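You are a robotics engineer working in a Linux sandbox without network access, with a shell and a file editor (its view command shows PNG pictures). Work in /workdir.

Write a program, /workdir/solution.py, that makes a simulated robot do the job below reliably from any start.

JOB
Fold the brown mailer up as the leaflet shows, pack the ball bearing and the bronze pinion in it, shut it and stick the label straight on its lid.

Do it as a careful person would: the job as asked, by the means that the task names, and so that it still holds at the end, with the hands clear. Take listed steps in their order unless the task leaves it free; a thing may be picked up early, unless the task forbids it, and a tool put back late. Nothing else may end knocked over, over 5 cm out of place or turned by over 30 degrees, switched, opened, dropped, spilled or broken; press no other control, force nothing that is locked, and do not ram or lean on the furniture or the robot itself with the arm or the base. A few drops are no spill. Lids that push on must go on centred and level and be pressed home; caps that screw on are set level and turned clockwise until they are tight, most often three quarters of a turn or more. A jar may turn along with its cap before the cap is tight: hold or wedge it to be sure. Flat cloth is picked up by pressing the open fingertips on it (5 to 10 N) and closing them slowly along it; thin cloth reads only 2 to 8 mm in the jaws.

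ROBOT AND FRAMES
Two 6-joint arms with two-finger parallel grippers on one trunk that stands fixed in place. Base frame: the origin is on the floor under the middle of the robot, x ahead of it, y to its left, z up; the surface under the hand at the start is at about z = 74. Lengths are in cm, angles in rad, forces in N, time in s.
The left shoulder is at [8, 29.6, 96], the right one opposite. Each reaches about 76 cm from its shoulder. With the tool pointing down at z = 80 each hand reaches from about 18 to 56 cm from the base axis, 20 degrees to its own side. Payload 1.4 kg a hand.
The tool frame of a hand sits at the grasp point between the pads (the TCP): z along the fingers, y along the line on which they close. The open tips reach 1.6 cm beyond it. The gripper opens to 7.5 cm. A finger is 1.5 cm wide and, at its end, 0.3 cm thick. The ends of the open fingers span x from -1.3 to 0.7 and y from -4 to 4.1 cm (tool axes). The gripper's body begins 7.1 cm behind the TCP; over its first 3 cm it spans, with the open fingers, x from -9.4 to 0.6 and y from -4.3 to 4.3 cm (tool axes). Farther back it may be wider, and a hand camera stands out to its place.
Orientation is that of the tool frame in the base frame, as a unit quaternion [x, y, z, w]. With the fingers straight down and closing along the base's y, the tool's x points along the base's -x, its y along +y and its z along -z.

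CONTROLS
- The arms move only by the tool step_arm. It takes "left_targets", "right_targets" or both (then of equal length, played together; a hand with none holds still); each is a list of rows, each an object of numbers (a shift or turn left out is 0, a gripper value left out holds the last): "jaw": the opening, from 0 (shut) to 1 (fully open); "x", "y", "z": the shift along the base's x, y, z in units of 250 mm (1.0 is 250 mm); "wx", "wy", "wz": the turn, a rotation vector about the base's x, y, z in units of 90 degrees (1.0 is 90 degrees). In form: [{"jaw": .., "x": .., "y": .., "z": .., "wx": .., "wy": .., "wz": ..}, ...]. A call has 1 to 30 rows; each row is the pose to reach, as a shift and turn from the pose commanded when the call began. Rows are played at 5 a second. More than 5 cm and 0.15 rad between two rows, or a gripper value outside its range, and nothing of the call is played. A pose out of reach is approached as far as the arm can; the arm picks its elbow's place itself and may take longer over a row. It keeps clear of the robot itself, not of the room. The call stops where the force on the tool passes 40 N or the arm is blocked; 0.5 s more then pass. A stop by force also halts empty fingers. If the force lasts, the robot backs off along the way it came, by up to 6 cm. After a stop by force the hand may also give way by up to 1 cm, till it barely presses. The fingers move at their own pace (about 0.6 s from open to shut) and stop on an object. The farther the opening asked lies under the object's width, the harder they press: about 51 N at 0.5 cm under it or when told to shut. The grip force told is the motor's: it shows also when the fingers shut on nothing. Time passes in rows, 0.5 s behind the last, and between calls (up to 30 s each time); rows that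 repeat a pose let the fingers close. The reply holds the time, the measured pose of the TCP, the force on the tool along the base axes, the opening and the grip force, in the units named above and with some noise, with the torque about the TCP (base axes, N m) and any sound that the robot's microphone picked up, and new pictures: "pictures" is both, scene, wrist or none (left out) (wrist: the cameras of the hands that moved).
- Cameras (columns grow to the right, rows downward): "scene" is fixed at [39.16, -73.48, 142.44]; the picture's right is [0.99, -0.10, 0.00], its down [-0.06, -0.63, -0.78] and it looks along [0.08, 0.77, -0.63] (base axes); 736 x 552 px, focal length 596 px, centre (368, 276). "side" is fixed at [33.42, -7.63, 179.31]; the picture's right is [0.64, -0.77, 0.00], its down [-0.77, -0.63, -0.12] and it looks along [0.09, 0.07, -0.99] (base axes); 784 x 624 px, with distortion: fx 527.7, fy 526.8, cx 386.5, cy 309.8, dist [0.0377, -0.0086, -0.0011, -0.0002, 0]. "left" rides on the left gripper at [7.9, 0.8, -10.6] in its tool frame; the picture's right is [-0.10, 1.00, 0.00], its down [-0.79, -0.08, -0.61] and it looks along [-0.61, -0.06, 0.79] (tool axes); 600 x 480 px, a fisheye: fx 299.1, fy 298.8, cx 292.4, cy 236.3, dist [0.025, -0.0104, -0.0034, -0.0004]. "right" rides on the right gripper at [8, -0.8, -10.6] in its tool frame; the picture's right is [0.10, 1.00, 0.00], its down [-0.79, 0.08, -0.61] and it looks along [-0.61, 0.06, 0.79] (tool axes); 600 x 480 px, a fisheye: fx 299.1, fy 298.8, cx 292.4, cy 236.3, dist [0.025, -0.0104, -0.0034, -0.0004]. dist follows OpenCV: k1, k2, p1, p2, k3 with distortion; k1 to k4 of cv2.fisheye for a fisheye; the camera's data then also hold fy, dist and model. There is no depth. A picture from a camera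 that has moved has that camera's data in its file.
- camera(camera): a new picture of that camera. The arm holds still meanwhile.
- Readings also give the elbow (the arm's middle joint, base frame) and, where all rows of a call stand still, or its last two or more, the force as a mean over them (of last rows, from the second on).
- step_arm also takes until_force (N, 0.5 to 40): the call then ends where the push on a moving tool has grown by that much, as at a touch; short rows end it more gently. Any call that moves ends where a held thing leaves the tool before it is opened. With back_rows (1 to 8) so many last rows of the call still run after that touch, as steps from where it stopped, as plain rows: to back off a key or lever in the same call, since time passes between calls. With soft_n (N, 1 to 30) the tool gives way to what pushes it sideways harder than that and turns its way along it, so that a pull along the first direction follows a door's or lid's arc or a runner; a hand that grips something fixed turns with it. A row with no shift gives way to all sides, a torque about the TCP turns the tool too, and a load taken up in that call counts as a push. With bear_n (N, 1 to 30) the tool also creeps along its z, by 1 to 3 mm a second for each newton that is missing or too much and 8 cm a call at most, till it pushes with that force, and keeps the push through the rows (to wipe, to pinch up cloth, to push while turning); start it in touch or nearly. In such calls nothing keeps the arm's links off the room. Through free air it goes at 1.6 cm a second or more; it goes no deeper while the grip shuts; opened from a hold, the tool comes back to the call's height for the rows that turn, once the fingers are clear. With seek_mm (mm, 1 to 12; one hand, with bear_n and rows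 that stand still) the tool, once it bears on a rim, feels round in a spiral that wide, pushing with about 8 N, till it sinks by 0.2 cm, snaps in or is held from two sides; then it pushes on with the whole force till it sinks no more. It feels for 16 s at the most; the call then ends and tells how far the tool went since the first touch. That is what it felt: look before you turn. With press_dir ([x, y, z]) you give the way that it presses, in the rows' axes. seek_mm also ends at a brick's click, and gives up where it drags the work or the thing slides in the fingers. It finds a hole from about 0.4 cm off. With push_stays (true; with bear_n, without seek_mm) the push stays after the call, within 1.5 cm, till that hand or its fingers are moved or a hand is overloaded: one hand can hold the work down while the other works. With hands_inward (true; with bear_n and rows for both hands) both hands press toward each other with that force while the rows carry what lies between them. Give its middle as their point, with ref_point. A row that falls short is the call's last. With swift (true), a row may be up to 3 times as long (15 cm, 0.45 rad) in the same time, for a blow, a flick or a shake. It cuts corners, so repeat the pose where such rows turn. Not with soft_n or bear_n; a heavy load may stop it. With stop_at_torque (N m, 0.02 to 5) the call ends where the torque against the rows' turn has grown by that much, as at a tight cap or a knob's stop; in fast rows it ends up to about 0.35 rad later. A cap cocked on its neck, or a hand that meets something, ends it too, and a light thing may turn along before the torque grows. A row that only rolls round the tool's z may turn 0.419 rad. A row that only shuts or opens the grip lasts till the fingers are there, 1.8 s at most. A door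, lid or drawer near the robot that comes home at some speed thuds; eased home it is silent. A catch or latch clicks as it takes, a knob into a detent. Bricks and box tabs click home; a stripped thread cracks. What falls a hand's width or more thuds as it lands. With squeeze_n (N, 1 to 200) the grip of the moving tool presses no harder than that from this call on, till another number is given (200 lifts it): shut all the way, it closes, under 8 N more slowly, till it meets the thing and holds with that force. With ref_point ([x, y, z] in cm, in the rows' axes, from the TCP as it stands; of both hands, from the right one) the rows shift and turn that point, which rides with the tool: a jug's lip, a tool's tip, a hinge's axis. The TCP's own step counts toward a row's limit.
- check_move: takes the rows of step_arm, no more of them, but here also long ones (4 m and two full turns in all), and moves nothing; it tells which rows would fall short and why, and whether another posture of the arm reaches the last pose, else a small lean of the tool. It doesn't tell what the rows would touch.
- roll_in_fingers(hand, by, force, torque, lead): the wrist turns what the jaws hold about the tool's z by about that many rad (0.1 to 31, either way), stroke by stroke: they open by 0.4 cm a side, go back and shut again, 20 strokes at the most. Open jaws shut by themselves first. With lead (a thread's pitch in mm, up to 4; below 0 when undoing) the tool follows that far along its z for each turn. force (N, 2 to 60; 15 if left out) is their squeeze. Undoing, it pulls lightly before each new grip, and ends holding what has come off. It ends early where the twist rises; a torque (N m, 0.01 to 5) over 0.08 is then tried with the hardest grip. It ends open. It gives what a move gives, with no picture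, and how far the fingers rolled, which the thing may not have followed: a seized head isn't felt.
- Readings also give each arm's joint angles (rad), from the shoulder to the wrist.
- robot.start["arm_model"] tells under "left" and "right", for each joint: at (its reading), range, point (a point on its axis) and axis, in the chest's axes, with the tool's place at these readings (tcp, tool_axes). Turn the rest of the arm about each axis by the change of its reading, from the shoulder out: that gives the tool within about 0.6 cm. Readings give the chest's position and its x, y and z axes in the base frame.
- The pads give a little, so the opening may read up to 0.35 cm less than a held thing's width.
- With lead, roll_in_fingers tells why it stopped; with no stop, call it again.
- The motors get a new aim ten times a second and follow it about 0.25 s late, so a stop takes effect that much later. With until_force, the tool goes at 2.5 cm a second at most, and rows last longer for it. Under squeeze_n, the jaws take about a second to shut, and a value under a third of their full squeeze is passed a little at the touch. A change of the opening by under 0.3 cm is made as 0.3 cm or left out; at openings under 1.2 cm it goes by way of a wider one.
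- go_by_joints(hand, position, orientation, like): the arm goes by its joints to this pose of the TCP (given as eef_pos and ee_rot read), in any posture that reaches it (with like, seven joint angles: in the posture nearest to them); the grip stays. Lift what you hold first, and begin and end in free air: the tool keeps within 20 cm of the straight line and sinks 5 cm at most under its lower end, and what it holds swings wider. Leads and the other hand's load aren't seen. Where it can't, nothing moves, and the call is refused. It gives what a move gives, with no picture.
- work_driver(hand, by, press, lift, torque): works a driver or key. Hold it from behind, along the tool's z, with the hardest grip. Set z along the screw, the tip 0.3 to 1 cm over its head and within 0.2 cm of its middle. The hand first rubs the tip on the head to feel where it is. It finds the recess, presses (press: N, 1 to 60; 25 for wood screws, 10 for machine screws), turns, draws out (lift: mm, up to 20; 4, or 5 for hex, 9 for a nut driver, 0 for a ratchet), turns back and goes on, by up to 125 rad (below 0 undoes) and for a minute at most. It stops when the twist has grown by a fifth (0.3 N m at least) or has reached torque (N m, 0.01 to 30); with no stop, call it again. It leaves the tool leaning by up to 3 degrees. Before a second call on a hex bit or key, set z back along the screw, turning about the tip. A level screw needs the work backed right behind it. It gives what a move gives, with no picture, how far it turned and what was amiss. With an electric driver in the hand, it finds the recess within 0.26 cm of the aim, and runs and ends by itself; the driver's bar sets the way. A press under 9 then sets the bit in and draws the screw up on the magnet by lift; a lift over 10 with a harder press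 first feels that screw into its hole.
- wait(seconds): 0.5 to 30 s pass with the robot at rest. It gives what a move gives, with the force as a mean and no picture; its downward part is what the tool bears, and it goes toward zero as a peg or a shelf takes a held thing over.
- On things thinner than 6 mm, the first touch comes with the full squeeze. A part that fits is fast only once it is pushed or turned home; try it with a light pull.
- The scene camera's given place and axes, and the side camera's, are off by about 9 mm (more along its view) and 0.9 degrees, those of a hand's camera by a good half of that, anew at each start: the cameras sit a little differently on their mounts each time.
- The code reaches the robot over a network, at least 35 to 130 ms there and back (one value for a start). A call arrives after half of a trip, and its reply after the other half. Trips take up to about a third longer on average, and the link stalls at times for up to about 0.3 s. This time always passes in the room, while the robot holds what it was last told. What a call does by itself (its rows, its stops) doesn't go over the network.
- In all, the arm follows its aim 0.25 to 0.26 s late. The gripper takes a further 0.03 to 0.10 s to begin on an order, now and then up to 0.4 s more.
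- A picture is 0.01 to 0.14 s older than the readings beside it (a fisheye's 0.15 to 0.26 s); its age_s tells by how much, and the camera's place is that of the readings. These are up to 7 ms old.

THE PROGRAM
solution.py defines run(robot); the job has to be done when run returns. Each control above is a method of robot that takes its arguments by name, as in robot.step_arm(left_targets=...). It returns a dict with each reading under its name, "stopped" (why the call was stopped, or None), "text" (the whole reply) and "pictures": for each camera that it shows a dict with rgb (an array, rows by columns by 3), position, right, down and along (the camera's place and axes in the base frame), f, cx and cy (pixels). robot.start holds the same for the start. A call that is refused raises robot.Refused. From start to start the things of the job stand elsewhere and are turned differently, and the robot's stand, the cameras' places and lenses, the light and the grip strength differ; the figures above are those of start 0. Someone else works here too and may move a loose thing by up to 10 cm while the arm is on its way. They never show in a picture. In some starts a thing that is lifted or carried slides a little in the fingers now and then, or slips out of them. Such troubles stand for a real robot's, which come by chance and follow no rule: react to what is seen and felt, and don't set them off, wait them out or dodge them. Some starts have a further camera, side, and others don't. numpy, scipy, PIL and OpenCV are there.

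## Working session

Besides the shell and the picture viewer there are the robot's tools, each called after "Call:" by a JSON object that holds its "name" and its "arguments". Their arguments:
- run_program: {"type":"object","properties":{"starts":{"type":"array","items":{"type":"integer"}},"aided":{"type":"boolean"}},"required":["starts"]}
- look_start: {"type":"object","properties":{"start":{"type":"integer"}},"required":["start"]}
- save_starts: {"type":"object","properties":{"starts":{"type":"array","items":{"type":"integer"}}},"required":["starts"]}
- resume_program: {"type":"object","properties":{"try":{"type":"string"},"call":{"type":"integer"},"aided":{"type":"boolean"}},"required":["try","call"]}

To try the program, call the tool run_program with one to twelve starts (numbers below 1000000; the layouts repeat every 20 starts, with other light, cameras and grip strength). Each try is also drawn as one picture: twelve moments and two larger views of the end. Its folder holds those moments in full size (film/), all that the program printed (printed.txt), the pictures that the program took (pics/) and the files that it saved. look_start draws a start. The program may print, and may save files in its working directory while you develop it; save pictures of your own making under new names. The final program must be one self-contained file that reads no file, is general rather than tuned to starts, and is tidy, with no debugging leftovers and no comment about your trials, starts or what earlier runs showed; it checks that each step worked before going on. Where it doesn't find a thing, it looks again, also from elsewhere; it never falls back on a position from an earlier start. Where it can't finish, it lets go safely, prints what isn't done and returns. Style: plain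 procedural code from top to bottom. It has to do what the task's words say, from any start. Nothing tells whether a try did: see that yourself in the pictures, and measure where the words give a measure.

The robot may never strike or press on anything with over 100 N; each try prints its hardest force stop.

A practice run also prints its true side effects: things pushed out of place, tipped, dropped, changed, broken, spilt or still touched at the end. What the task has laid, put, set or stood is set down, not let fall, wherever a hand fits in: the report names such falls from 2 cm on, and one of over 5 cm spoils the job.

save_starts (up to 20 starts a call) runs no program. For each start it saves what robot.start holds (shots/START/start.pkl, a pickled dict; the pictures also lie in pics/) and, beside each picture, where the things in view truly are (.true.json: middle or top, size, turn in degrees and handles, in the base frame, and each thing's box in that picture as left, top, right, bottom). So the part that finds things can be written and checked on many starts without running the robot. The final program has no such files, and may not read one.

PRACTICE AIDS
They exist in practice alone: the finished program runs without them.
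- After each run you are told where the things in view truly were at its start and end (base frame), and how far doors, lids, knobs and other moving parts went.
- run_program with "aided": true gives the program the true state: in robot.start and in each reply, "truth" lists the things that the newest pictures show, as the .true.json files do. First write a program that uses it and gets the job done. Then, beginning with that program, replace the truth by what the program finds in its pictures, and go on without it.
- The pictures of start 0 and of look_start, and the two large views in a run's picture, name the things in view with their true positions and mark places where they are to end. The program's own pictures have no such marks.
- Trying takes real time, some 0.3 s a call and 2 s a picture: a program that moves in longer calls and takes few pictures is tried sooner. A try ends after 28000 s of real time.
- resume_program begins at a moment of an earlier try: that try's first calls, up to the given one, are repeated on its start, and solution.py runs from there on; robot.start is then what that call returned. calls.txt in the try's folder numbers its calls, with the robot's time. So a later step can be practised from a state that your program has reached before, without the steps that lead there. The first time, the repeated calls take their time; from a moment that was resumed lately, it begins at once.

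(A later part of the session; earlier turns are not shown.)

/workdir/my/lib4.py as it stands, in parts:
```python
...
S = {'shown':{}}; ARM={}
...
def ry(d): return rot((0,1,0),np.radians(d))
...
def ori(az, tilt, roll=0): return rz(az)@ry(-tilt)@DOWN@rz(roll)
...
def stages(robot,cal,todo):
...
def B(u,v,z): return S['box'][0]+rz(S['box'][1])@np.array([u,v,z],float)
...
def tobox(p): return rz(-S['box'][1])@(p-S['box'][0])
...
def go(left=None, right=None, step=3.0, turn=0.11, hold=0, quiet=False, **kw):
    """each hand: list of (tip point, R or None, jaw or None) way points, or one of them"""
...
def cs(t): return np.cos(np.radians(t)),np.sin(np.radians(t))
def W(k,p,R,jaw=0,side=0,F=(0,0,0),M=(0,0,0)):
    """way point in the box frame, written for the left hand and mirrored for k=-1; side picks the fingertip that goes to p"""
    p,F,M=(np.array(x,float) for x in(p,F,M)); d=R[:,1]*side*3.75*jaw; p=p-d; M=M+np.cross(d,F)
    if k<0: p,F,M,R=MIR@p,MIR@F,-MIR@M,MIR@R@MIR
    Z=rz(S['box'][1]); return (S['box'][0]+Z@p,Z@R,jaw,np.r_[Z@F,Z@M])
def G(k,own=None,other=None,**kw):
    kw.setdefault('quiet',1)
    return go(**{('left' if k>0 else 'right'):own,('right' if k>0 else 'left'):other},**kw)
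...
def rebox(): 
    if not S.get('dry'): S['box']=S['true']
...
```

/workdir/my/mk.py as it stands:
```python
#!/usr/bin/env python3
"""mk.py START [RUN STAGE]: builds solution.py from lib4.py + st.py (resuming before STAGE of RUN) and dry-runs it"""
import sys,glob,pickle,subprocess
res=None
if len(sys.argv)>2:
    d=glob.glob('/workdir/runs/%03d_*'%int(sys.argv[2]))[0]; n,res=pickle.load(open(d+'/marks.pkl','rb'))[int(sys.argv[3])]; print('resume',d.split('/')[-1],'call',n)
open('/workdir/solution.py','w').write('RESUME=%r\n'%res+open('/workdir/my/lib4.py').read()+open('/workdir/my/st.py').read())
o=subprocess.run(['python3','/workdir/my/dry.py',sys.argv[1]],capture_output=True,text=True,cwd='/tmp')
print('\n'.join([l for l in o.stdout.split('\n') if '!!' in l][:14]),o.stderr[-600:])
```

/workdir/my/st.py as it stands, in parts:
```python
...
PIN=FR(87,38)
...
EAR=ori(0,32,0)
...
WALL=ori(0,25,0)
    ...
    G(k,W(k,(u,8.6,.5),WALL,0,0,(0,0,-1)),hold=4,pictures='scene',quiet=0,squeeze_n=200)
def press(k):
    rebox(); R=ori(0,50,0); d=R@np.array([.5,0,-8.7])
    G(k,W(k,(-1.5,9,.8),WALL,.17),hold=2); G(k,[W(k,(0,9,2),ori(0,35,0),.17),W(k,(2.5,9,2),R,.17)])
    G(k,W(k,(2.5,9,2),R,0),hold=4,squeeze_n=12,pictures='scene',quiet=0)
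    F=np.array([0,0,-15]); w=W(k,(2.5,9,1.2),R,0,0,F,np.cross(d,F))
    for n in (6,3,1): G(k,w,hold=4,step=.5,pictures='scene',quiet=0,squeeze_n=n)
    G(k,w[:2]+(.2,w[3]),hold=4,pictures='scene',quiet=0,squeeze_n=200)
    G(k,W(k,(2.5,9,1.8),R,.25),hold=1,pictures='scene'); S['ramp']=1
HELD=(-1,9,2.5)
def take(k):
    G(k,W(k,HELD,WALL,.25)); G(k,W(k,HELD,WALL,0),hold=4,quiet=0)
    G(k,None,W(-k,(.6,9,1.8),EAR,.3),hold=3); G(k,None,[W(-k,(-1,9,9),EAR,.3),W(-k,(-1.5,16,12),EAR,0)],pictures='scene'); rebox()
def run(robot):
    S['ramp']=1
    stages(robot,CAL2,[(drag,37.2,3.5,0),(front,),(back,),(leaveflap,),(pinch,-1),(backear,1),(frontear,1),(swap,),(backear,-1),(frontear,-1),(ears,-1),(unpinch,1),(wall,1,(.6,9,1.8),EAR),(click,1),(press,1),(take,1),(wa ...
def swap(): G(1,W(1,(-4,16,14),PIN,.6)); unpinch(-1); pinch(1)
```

View /workdir/my/a.png

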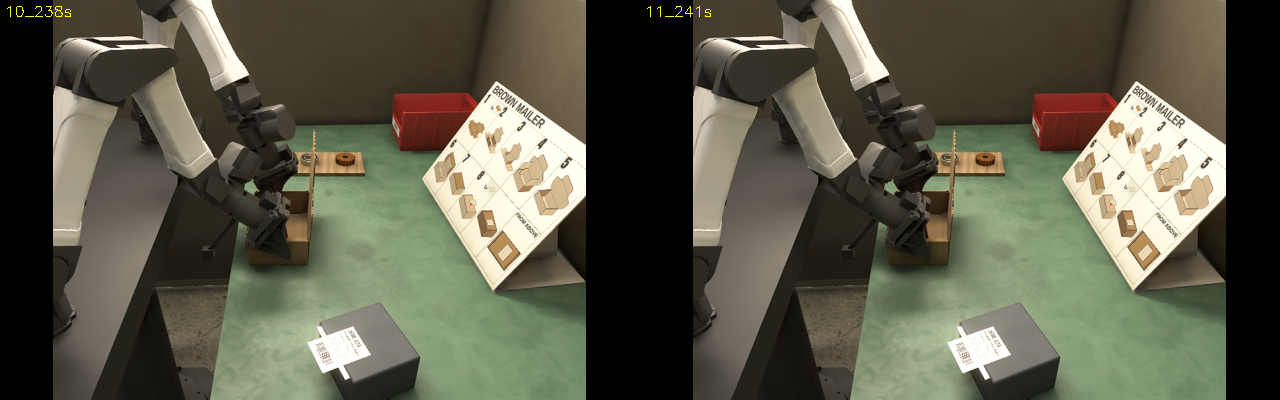

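```bash
cd /workdir && python3 - <<'E'
s=open('my/st.py').read()
a=s.index('def press(k'); b=s.index('HELD=')
new='''def press(k):
    rebox(); R=ori(0,50,0); d=R@np.array([.5,0,-8.3])
    def at(z,jaw,n): F=np.array([0,0,-n]); return W(k,(2.5,9,z),R,jaw,0,F,np.cross(d,F))
    G(k,W(k,(-1.5,9,.8),WALL,.17),hold=2); G(k,[W(k,(0,9,2),ori(0,35,0),.17),at(2.1,.17,0),at(1.5,.17,3)],hold=1)
    for _ in range(3):
        G(k,at(1.5,0,3),hold=4,squeeze_n=20); G(k,at(1.3,0,15),hold=1)
        r=G(k,at(1.3,.2,15),hold=4,pictures='scene',quiet=0,squeeze_n=200); G(k,at(1.5,.2,3))
        if 'click' in r.get('heard','') or S.get('dry'): break
    G(k,at(2.3,.25,0),pictures='scene'); S['ramp']=1
'''
s=s[:a]+new+s[b:]
a=s.index('def run(robot)'); b=s.index('def swap')
new='''def leave():
    G(1,W(1,HELD,WALL,.3),hold=2); G(1,[W(1,(-1,9,9),WALL,.3),W(1,(-2,16,14),WALL,1)],[W(-1,(-1,9,9),WALL,.3),W(-1,(-4,18,16),WALL,.3)],pictures='scene'); rebox()
def pack(name,u,v,tilt,dia,kg):
    c=np.array(S['T'][name]['centre']) if name in S['T'] else np.array([50,35,76.]); R=ori(np.degrees(np.arctan2(c[1]-29.6,c[0]-8)),tilt); p=np.r_[c[:2],75.6]; F=(0,0,9.8*kg); S['ramp']=0
    go(left=[(p+[0,0,9],R,1),(p+[0,0,3],R,1)],quiet=1); go(left=(p,R,1),step=1,hold=1,quiet=1); go(left=(p,R,0),hold=3,squeeze_n=200)
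    R2=ori(0,tilt)
    go(left=[(p+[0,0,3],R,0,F),(B(-1,17,9),R,0,F),W(1,(-1,v+2,9.5),R2,0,0,F),W(1,(u,v,8),R2,0,0,F)],pictures='both',quiet=1); rebox()
    G(1,[W(1,(u,v,1.5),R2,0,0,F),W(1,(u,v,.7),R2,0,0,(0,0,-2))],step=1,hold=1,quiet=0); j=(dia+.6)/7.5
    G(1,W(1,(u,v,.7),R2,j),hold=3); G(1,W(1,(u-.5,v*.8,9),R2,j),step=2,pictures='both'); S['ramp']=1; rebox()
    print([(n,tobox(np.array(t['centre'])).round(1)) for n,t in S['T'].items() if n in('ball bearing','bronze pinion')])
def L(s,v,n=0,B=86): c,z=cs(B); return np.array([5.9+(6.06+s)*c-n*z,v,.14+(6.06+s)*z+n*c])
def front_hold(k):
    G(k,[W(k,(-6,12,14),ori(-10,25,50),.5),W(k,(-6.1,1,9),PIN,.5)]); G(k,W(k,(-6.1,1,3),PIN,.5)); S['ramp']=0
    G(k,W(k,(-6.1,1,3),PIN),hold=4); S['ramp']=1; G(k,W(k,(-6.1,1,3),PIN,0,0,(0,0,-12)),quiet=0)
def front_free(k):
    G(k,W(k,(-6.1,1,3),PIN)); G(k,W(k,(-6.1,1,3),PIN,.4),hold=3); G(k,[W(k,(-6.1,3,9),PIN,.4),W(k,(-5,16,14),PIN,.4)],pictures='scene'); rebox()
def wing(k,tilt,deep):
    R=ry(4)@ori(-90,tilt,0)
    def at(t,f=1):
        c,s=cs(t); r=np.interp(t,[90,150],[3.4,deep]); n=r*s-.3*c
        return W(k,L(4.2,8.23+r*c+.3*s,n),R,max(0,n+.8)/7.5,-1,np.array([-c,-s,0])*f*14/r*np.interp(t,[-10,10],[0,1]))
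    G(k,[W(k,(0,20,14),ori(-50,40,0)),W(k,L(6,17,-1.5),R),W(k,L(4.2,12,-1.5),R)])
    G(k,[at(t) for t in range(-20,91,10)],hold=1,pictures='scene',quiet=0); G(k,[at(t) for t in range(100,141,10)],hold=1,pictures='scene',quiet=0)
    G(k,[at(155,.5),W(k,L(4.2,8.23-deep,.45),R,(.3+.3*deep)/7.5)],hold=4,pictures='both',quiet=0)
    G(k,[at(t,0) for t in (150,130,110,90,70)],hold=1); G(k,W(k,L(5,15,3),R,.55,-1),pictures='scene'); rebox()
LIDGRIP=ry(4)@ori(-90,62,0)
def lid_hold(k):
    G(k,[W(k,(1,20,16),ori(-50,40,0),.5),W(k,L(7,16),LIDGRIP,.5),W(k,L(6.5,7.8),LIDGRIP,.5)]); S['ramp']=0; G(k,W(k,L(6.5,7.8),LIDGRIP),hold=4,quiet=0); S['ramp']=1
def tuck(k,top=105):
    R=ry(4)@ori(-90,45,0); path=[]; other=[]
    G(k,[W(k,L(17,12,-1.5),R),W(k,L(15.6,1,-1.5),R)])
    def at(t,f=1):
        c,s=cs(t); F=np.array([-c,0,-s])*f*21/4.3*np.interp(t,[-10,10],[0,1]); p=L(11.44+4.3*c+.4*s,1,4.3*s-.4*c); h=L(6.5,7.8)
        return W(k,p,R,0,0,F),W(-k,h,LIDGRIP,0,0,(-F[0],0,0),(0,-.7*np.cross(p-h,F)[1],0))
    for T,f in((range(-10,41,10),1),(range(50,top+6,5),1),(range(top,29,-15),0)):
        G(k,*map(list,zip(*[at(t,f) for t in T])),hold=1,pictures='scene',quiet=0)
    G(k,[W(k,L(16,12,4),R),W(k,(-3,18,18),ori(-30,35,20))],W(-k,L(6.5,7.8),LIDGRIP),pictures='scene')
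def lid_free(k):
    G(k,W(k,L(6.5,7.8),LIDGRIP,.4),hold=3); G(k,W(k,L(7,16),LIDGRIP,.4),pictures='scene'); rebox()
def run(robot):
    S['ramp']=1
    stages(robot,CAL2,[(drag,37.2,3.5,0),(front,),(back,),(leaveflap,),(pinch,-1),(backear,1),(frontear,1),(swap,),(backear,-1),(frontear,-1),(ears,-1),(unpinch,1),(wall,1,(.6,9,1.8),EAR),(click,1),(press,1),(take,1),(wall,-1,HELD,WALL),(click,-1),(press,-1),
     (leave,),(pack,'ball bearing',2.2,2.1,33,5.2,.13),(pack,'bronze pinion',-2.1,-2.1,20,5.5,.28),
     (front_hold,1),(wing,-1,45,3.2),(front_free,1),(lid_hold,1),(tuck,-1),(lid_free,1),(front_hold,-1),(wing,1,68,2.4),(front_free,-1)][:END])
END=22
'''
s=s[:a]+new+s[b:]
s=s.replace('''    G(k,W(k,HELD,WALL,.25)); G(k,W(k,HELD,WALL,0),hold=4,quiet=0)''','''    rebox(); G(k,W(k,HELD,WALL,.25)); G(k,W(k,HELD,WALL,0),hold=4,quiet=0)''')
open('my/st.py','w').write(s)
E
sed -i 's/^END=.*/END=99/' my/st.py; python3 my/mk.py 2 42 14;  sed -i 's/^END=.*/END=22/' my/st.py; python3 my/mk.py 2 42 14
```

```text
resume 042_start2 call 71
 ^^^^^^^^^^^^^^^^^^^^^^^^^^^^^^^^^^^^^^^^^^^^^^^^^^^^^^^^^^^^^^^^^^^^^^^^^^^^^^^^^^^^^^^
  File "/workdir/solution.py", line 50, in stages
    print('==',i,f[0].__name__,*f[1:2],'@',S['calls']); f[0](*f[1:]); S['stage']=i+1
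                                                        ~~~~^^^^^^^^
  File "/workdir/solution.py", line 280, in pack
    c=np.array(S['T'][name]['centre']) if name in S['T'] else np.array([50,35,76.]); R=ori(np.degrees(np.arctan2(c[1]-29.6,c[0]-8)),tilt); p=np.r_[c[:2],75.6]; F=(0,0,9.8*kg); S['ramp']=0
                                                  ~^^^^^
KeyError: 'T'

resume 042_start2 call 71
 ^^^^^^^^^^^^^^^^^^^^^^^^^^^^^^^^^^^^^^^^^^^^^^^^^^^^^^^^^^^^^^^^^^^^^^^^^^^^^^^^^^^^^^^
  File "/workdir/solution.py", line 50, in stages
    print('==',i,f[0].__name__,*f[1:2],'@',S['calls']); f[0](*f[1:]); S['stage']=i+1
                                                        ~~~~^^^^^^^^
  File "/workdir/solution.py", line 280, in pack
    c=np.array(S['T'][name]['centre']) if name in S['T'] else np.array([50,35,76.]); R=ori(np.degrees(np.arctan2(c[1]-29.6,c[0]-8)),tilt); p=np.r_[c[:2],75.6]; F=(0,0,9.8*kg); S['ramp']=0
                                                  ~^^^^^
KeyError: 'T'
```

```bash
cd /workdir; wc my/*.py
```

```text
   17    42  1123 my/body.py
   13    36   665 my/body_pinch.py
   40   192  2640 my/dry.py
   38   130  2208 my/geo.py
   36   105  1726 my/kin.py
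   42   241  1966 my/lib0.py
   89   417  4719 my/lib1.py
  116   490  6489 my/lib2.py
  166   709  9801 my/lib3.py
  165   734  9723 my/lib4.py
    9    39   687 my/mk.py
   28   136  1683 my/mont.py
   74   292  4124 my/srch.py
  156   453 11337 my/st.py
   37    95  2613 my/st_025.py
   15    42   606 my/t1.py
   12    35   850 my/t10.py
    7    18   348 my/t11.py
   10    58   844 my/t12.py
   23    71  1245 my/t13.py
   10    53   674 my/t14.py
   31    88  1569 my/t15.py
    6    23   354 my/t16.py
   17    56  1090 my/t2.py
   34   113  1905 my/t3.py
   25    77  1424 my/t4.py
   27    93  1664 my/t5.py
   19    65  1008 my/t6.py
   15    49   561 my/t7.py
   12    57   805 my/t8.py
   11    33   594 my/t9.py
   44   133  2751 my/tmpl.py
   84   233  5470 my/vis.py
 1428  5408 85266 total
```

```bash
cd /workdir; cat my/lib4.py
```

```text
import re, numpy as np, cv2, json, time, pickle
from scipy.spatial.transform import Rotation as Rot
np.set_printoptions(precision=2, suppress=True, linewidth=200)
DOWN = np.diag([-1.0, 1.0, -1.0]); J=[0,1,3,4,5,6]; HANDS=('left','right')
S = {'shown':{}}; ARM={}
TIP=np.array([0.1,0,1.6])
FRICTION=np.radians([.25,.75,.57,.48,.42,.36]); PLAY=np.radians([.3,0,0,0,0,0.]); CAL2=dict(left=[0,1.85,-1.95,2.05,1.7,-.75],right=[-.35,1.2,-1.25,2.1,1.35,.75])
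def rot(a, t):
    K = np.array([[0,-a[2],a[1]],[a[2],0,-a[0]],[-a[1],a[0],0]])
    return np.eye(3)+np.sin(t)*K+(1-np.cos(t))*K@K
def rz(d): return rot((0,0,1),np.radians(d))
def ry(d): return rot((0,1,0),np.radians(d))
def rx(d): return rot((1,0,0),np.radians(d))
def logm(R): return Rot.from_matrix(R).as_rotvec()
def ori(az, tilt, roll=0): return rz(az)@ry(-tilt)@DOWN@rz(roll)
def fk(a,q):
    R=np.eye(3); t=np.zeros(3); P=[];X=[]
    for i in range(6):
        P.append(R@a['pt'][i]+t); X.append(R@a['ax'][i])
        Ri=rot(a['ax'][i],q[i]-a['at'][i]); t=t+R@(a['pt'][i]-Ri@a['pt'][i]); R=R@Ri
    return R@a['tcp']+t, R@a['R'], np.array(P), np.array(X)
def ik(a,p,R,q,it=25):
    for _ in range(it):
        pp,RR,P,X=fk(a,q)
        e=np.r_[p-pp,20*logm(R@RR.T)]
        if np.linalg.norm(e)<5e-3: break
        Jm=np.vstack([np.cross(X,pp-P).T,20*X.T])
        d=np.linalg.solve(Jm.T@Jm+.3*np.eye(6),Jm.T@e); d*=min(1,.4/np.abs(d).max())
        q=np.clip(q+d,a['rng'][:,0]+.06,a['rng'][:,1]-.06)
    return q,np.linalg.norm(e)
KP=np.array([80,80,80,10,10,10.])
def give(a,q,F):
    p,R,P,X=fk(a,q); return (np.cross(X,p+R@a['tip']-P)@F[:3]+X@F[3:])/100/KP
def readq(h,r=None): return np.array((r or S['last'])[h+'_joint angles'])[J]
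class Count:
    def __init__(s,r): s.r=r; s.start=r.start
    def __getattr__(s,n):
        def f(**k): S['calls']+=1; return getattr(s.r,n)(**k)
        return f
def stages(robot,cal,todo):
    if RESUME:
        st=pickle.loads(RESUME); ARM.update(st['ARM']); S.update(st['S']); S.update(robot=Count(robot),last=robot.start,log=[],track=[])
        if S.get('dry'): robot.put({h:ARM[h]['cmd'] for h in HANDS},{h:ARM[h].get('jaw',1) for h in HANDS})
    else: init(robot,cal); S['stage']=0
    marks={}
    try:
        for i,f in enumerate(todo):
            if i<S['stage']: continue
            print('==',i,f[0].__name__,*f[1:2],'@',S['calls']); f[0](*f[1:]); S['stage']=i+1
            marks[i+1]=(S['calls'],pickle.dumps(dict(ARM=ARM,S={k:S[k] for k in('box','true','calls','n','stage','ang','shown')})))
    finally:
        if not S.get('dry'): pickle.dump(marks,open('marks.pkl','wb')); dump()
def init(robot,cal=None):
    S['robot'] = Count(robot); S['calls']=0; st=S['last'] = robot.start; S['n']=0; S['ang'] = {}; S['log']=[]; S['track']=[]
    for h in HANDS:
        m=st['arm_model'][h]; c=np.array(st['chest position']); ax=np.array(m['axis'])[J]
        a=ARM[h]=dict(at=np.array(m['at'])[J],rng=np.array(m['range'])[J],pt=np.array(m['point'])[J]+c,ax=ax/np.linalg.norm(ax,axis=1)[:,None],tcp=np.array(m['tcp'])+c,R=Rot.from_matrix(np.array(m['tool_axes']).T).as_matrix())
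        a['off']=np.radians(cal[h]) if cal else np.zeros(6); a['tip']=TIP; sync(h)
    see(st, True)
def sync(h):
    a=ARM[h]; a['cmd']=readq(h); a['aim']=a['cmd']+a['off']; a['way']=np.zeros(6); a['F']=np.zeros(6)
SHORT={'front wall':'F','back wall':'B','left front ear':'lfe','right front ear':'rfe','left back ear':'lbe','right back ear':'rbe','left outer wall':'lo','left wall top':'lt','left inner wall':'li','right outer wall':'ro','right wall top':'rt','right inner wall':'ri','lid':'LID','left lid wing':'lw','right lid wing':'rw','tuck flap':'tuck'}
def see(r, setbox=False):
    T = {t['name']: t for t in r.get('truth', [])}
    S['T']=T
    if not T: return
    s=''
    if 'brown mailer' in T:
        m=T['brown mailer']; S['true']=(np.array(m['centre'][:2]+[74.0]), m['yaw']+90)
        if setbox: S['box']=S['true']
        s=f"{m['centre']} {m['yaw']+90:.0f} t{m['tilt']} "
    for n,t in T.items():
        if 'now' in t and n[13:] in SHORT:
            S['ang'][SHORT[n[13:]]]=t['now']
            if abs(t['now']-S['shown'].get(n,0))>S.get('tol',1.5): S['shown'][n]=t['now']; s+=f"{SHORT[n[13:]]}={t['now']:.0f} "
    if S.get('say',1): print('   TRUE',s)
def B(u,v,z): return S['box'][0]+rz(S['box'][1])@np.array([u,v,z],float)
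def BO(az,tilt,roll=0): return rz(S['box'][1])@ori(az,tilt,roll)
def tobox(p): return rz(-S['box'][1])@(p-S['box'][0])
def tipat(h,q):
    p,R,_,_=fk(ARM[h],q); return p+R@ARM[h]['tip'],R
def tipnow(h): return tipat(h,readq(h)+ARM[h]['off']-ARM[h]['way']*PLAY)
def go(left=None, right=None, step=3.0, turn=0.11, hold=0, quiet=False, **kw):
    """each hand: list of (tip point, R or None, jaw or None) way points, or one of them"""
    tg = {h: ([t] if isinstance(t,tuple) else t) for h, t in (('left', left), ('right', right)) if t is not None}
    K=max(len(t) for t in tg.values()); seq={h:[] for h in tg}
    cur={h:tipat(h,ARM[h]['aim'])+(ARM[h]['F'],) for h in tg}; qs={h:(ARM[h]['aim'],ARM[h]['way']) for h in tg}
    for k in range(K):
        n=1; nxt={}
        for h,t in tg.items():
            w=tuple(t[min(k,len(t)-1)])+(None,None,None); p=np.array(w[0],float); R=cur[h][1] if w[1] is None else w[1]
            F=np.zeros(6) if w[3] is None else np.r_[w[3],0,0,0.][:6]; nxt[h]=(p,R,w[2],F); n=max(n,int(np.ceil(np.linalg.norm((F-cur[h][2])[:3])/5)))
            n=max(n,int(np.ceil(np.linalg.norm(p-cur[h][0])/step-1e-2)),int(np.ceil(np.linalg.norm(logm(R@cur[h][1].T))/turn)))
        for h in tg:
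            a=ARM[h]; (p0,R0,F0),(p,R,j,F)=cur[h],nxt[h]; w=logm(R@R0.T)
            for i in range(1,n+1):
                Ri=Rot.from_rotvec(w*i/n).as_matrix()@R0
                q,e=ik(a,p0+(p-p0)*i/n-Ri@a['tip'],Ri,qs[h][0])
                if e>.2 and i==n: print('!! IK',h,tobox(p),round(e,1),np.degrees(q).round())
                way=np.clip(qs[h][1]+(q-qs[h][0])/np.radians(.4),-1,1); qs[h]=(q,way)
                ji=j if j is None or not S.get('ramp') or a.get('jaw') is None else a['jaw']+(j-a['jaw'])*i/n
                seq[h].append((q,way,q-a['off']+way*(FRICTION+PLAY)+give(a,q,F0+(F-F0)*i/n),ji))
            cur[h]=(p,R,F)
            if j is not None: a['jaw']=j
    for h in tg: seq[h]+=[seq[h][-1]]*hold
    N=len(next(iter(seq.values()))); pics=kw.pop('pictures',None); b=0; odd=[]
    while b<N:
        rows={h:[] for h in tg}; prev={h:ARM[h]['cmd'] for h in tg}; idx=[]; P0={h:fk(ARM[h],prev[h]) for h in tg}
        for i in range(b,N):
            n=1
            for h in tg:
                p0,R0,_,_=fk(ARM[h],prev[h]); p,R,_,_=fk(ARM[h],seq[h][i][2])
                n=max(n,int(np.ceil(np.linalg.norm(p-p0)/4.3)),int(np.ceil(np.linalg.norm(logm(R@R0.T))/.135)))
            if len(idx)+n>30: break
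            idx+=[i]*n
            for h in tg:
                q,way,c,j=seq[h][i]
                for k in range(n):
                    p,R,_,_=fk(ARM[h],prev[h]+(c-prev[h])*(k+1)/n)
                    row=dict(zip(('x','y','z','wx','wy','wz'),map(float,np.r_[(p-P0[h][0])/25,logm(R@P0[h][1].T)/(np.pi/2)])))
                    if j is not None: row['jaw']=float(j)
                    rows[h].append(row)
                prev[h]=c
        arg={h+'_targets':rows[h] for h in tg}
        if pics and idx[-1]==N-1: arg['pictures']=pics
        r=S['robot'].step_arm(**arg,**kw); S['last']=r; S['n']+=1
        odd+=[f'{k}: {v}'[:150] for k,v in r.items() if isinstance(v,str) and k not in('text','stopped')]
        short=r['stopped'] or any('reach' in k or 'short' in str(v) for k,v in r.items() if k!='text' and isinstance(v,str))
        if short:
            for h in tg: sync(h)
            if 'left the tool' not in str(short): break
            b=idx[min(len(idx),int(re.search(r'row (\d+)',short).group(1)))-1]; short=None
        else:
            b=idx[-1]+1
            for h in tg: a=ARM[h]; a['aim'],a['way'],a['cmd'],_=seq[h][b-1]; a['F']=cur[h][2]
    if short and S.get('strict',1) and not kw.get('until_force'): print(odd); raise SystemExit
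    if odd and quiet: print(S['calls'],*odd)
    for h in tg:
        p,R=tipnow(h)
        if (quiet is not True and quiet!=1 and quiet!=h) or short: print(S['calls'],h[0],tobox(cur[h][0]).round(1),'got',tobox(p).round(1),'F',r[h+'_force'],*([r[h+'_ft_torque']] if S.get('torque') else []),*([r[h+'_width']] if r[h+'_width'] else []),*odd)
    if r['pictures']: see(r); keep(r)
    return r
def keep(r):
    S['log'].append({**{k:v for k,v in r.items() if k!='text'},'way':{h:ARM[h]['way'] for h in HANDS}})
def snap(*cams):
    for c in cams:
        r=S['robot'].camera(camera=c); S['n']+=1; see(r); keep({**S['last'],**r})
    return r
def dump():
    pickle.dump(dict(start=S['robot'].start,log=S['log'],track=S['track']),open('log.pkl','wb'))
MIR=np.diag([1.,-1,1])
def cs(t): return np.cos(np.radians(t)),np.sin(np.radians(t))
def W(k,p,R,jaw=0,side=0,F=(0,0,0),M=(0,0,0)):
    """way point in the box frame, written for the left hand and mirrored for k=-1; side picks the fingertip that goes to p"""
    p,F,M=(np.array(x,float) for x in(p,F,M)); d=R[:,1]*side*3.75*jaw; p=p-d; M=M+np.cross(d,F)
    if k<0: p,F,M,R=MIR@p,MIR@F,-MIR@M,MIR@R@MIR
    Z=rz(S['box'][1]); return (S['box'][0]+Z@p,Z@R,jaw,np.r_[Z@F,Z@M])
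def G(k,own=None,other=None,**kw):
    kw.setdefault('quiet',1)
    return go(**{('left' if k>0 else 'right'):own,('right' if k>0 else 'left'):other},**kw)
def FR(t,phi=0): return ori(0,90-t,90)@ry(-phi)
def rebox(): 
    if not S.get('dry'): S['box']=S['true']
def hold(k,u,v,n=25,R=ori(-90,38,-90)): return [W(k,(u,v,2.5),R),W(k,(u,v,.3),R),W(k,(u,v,.1),R,F=(0,0,-n))]
def unhold(k,u,v,z=3,R=ori(-90,38,-90)): return [W(k,(u,v,.3),R),W(k,(u,v,z),R)]
```

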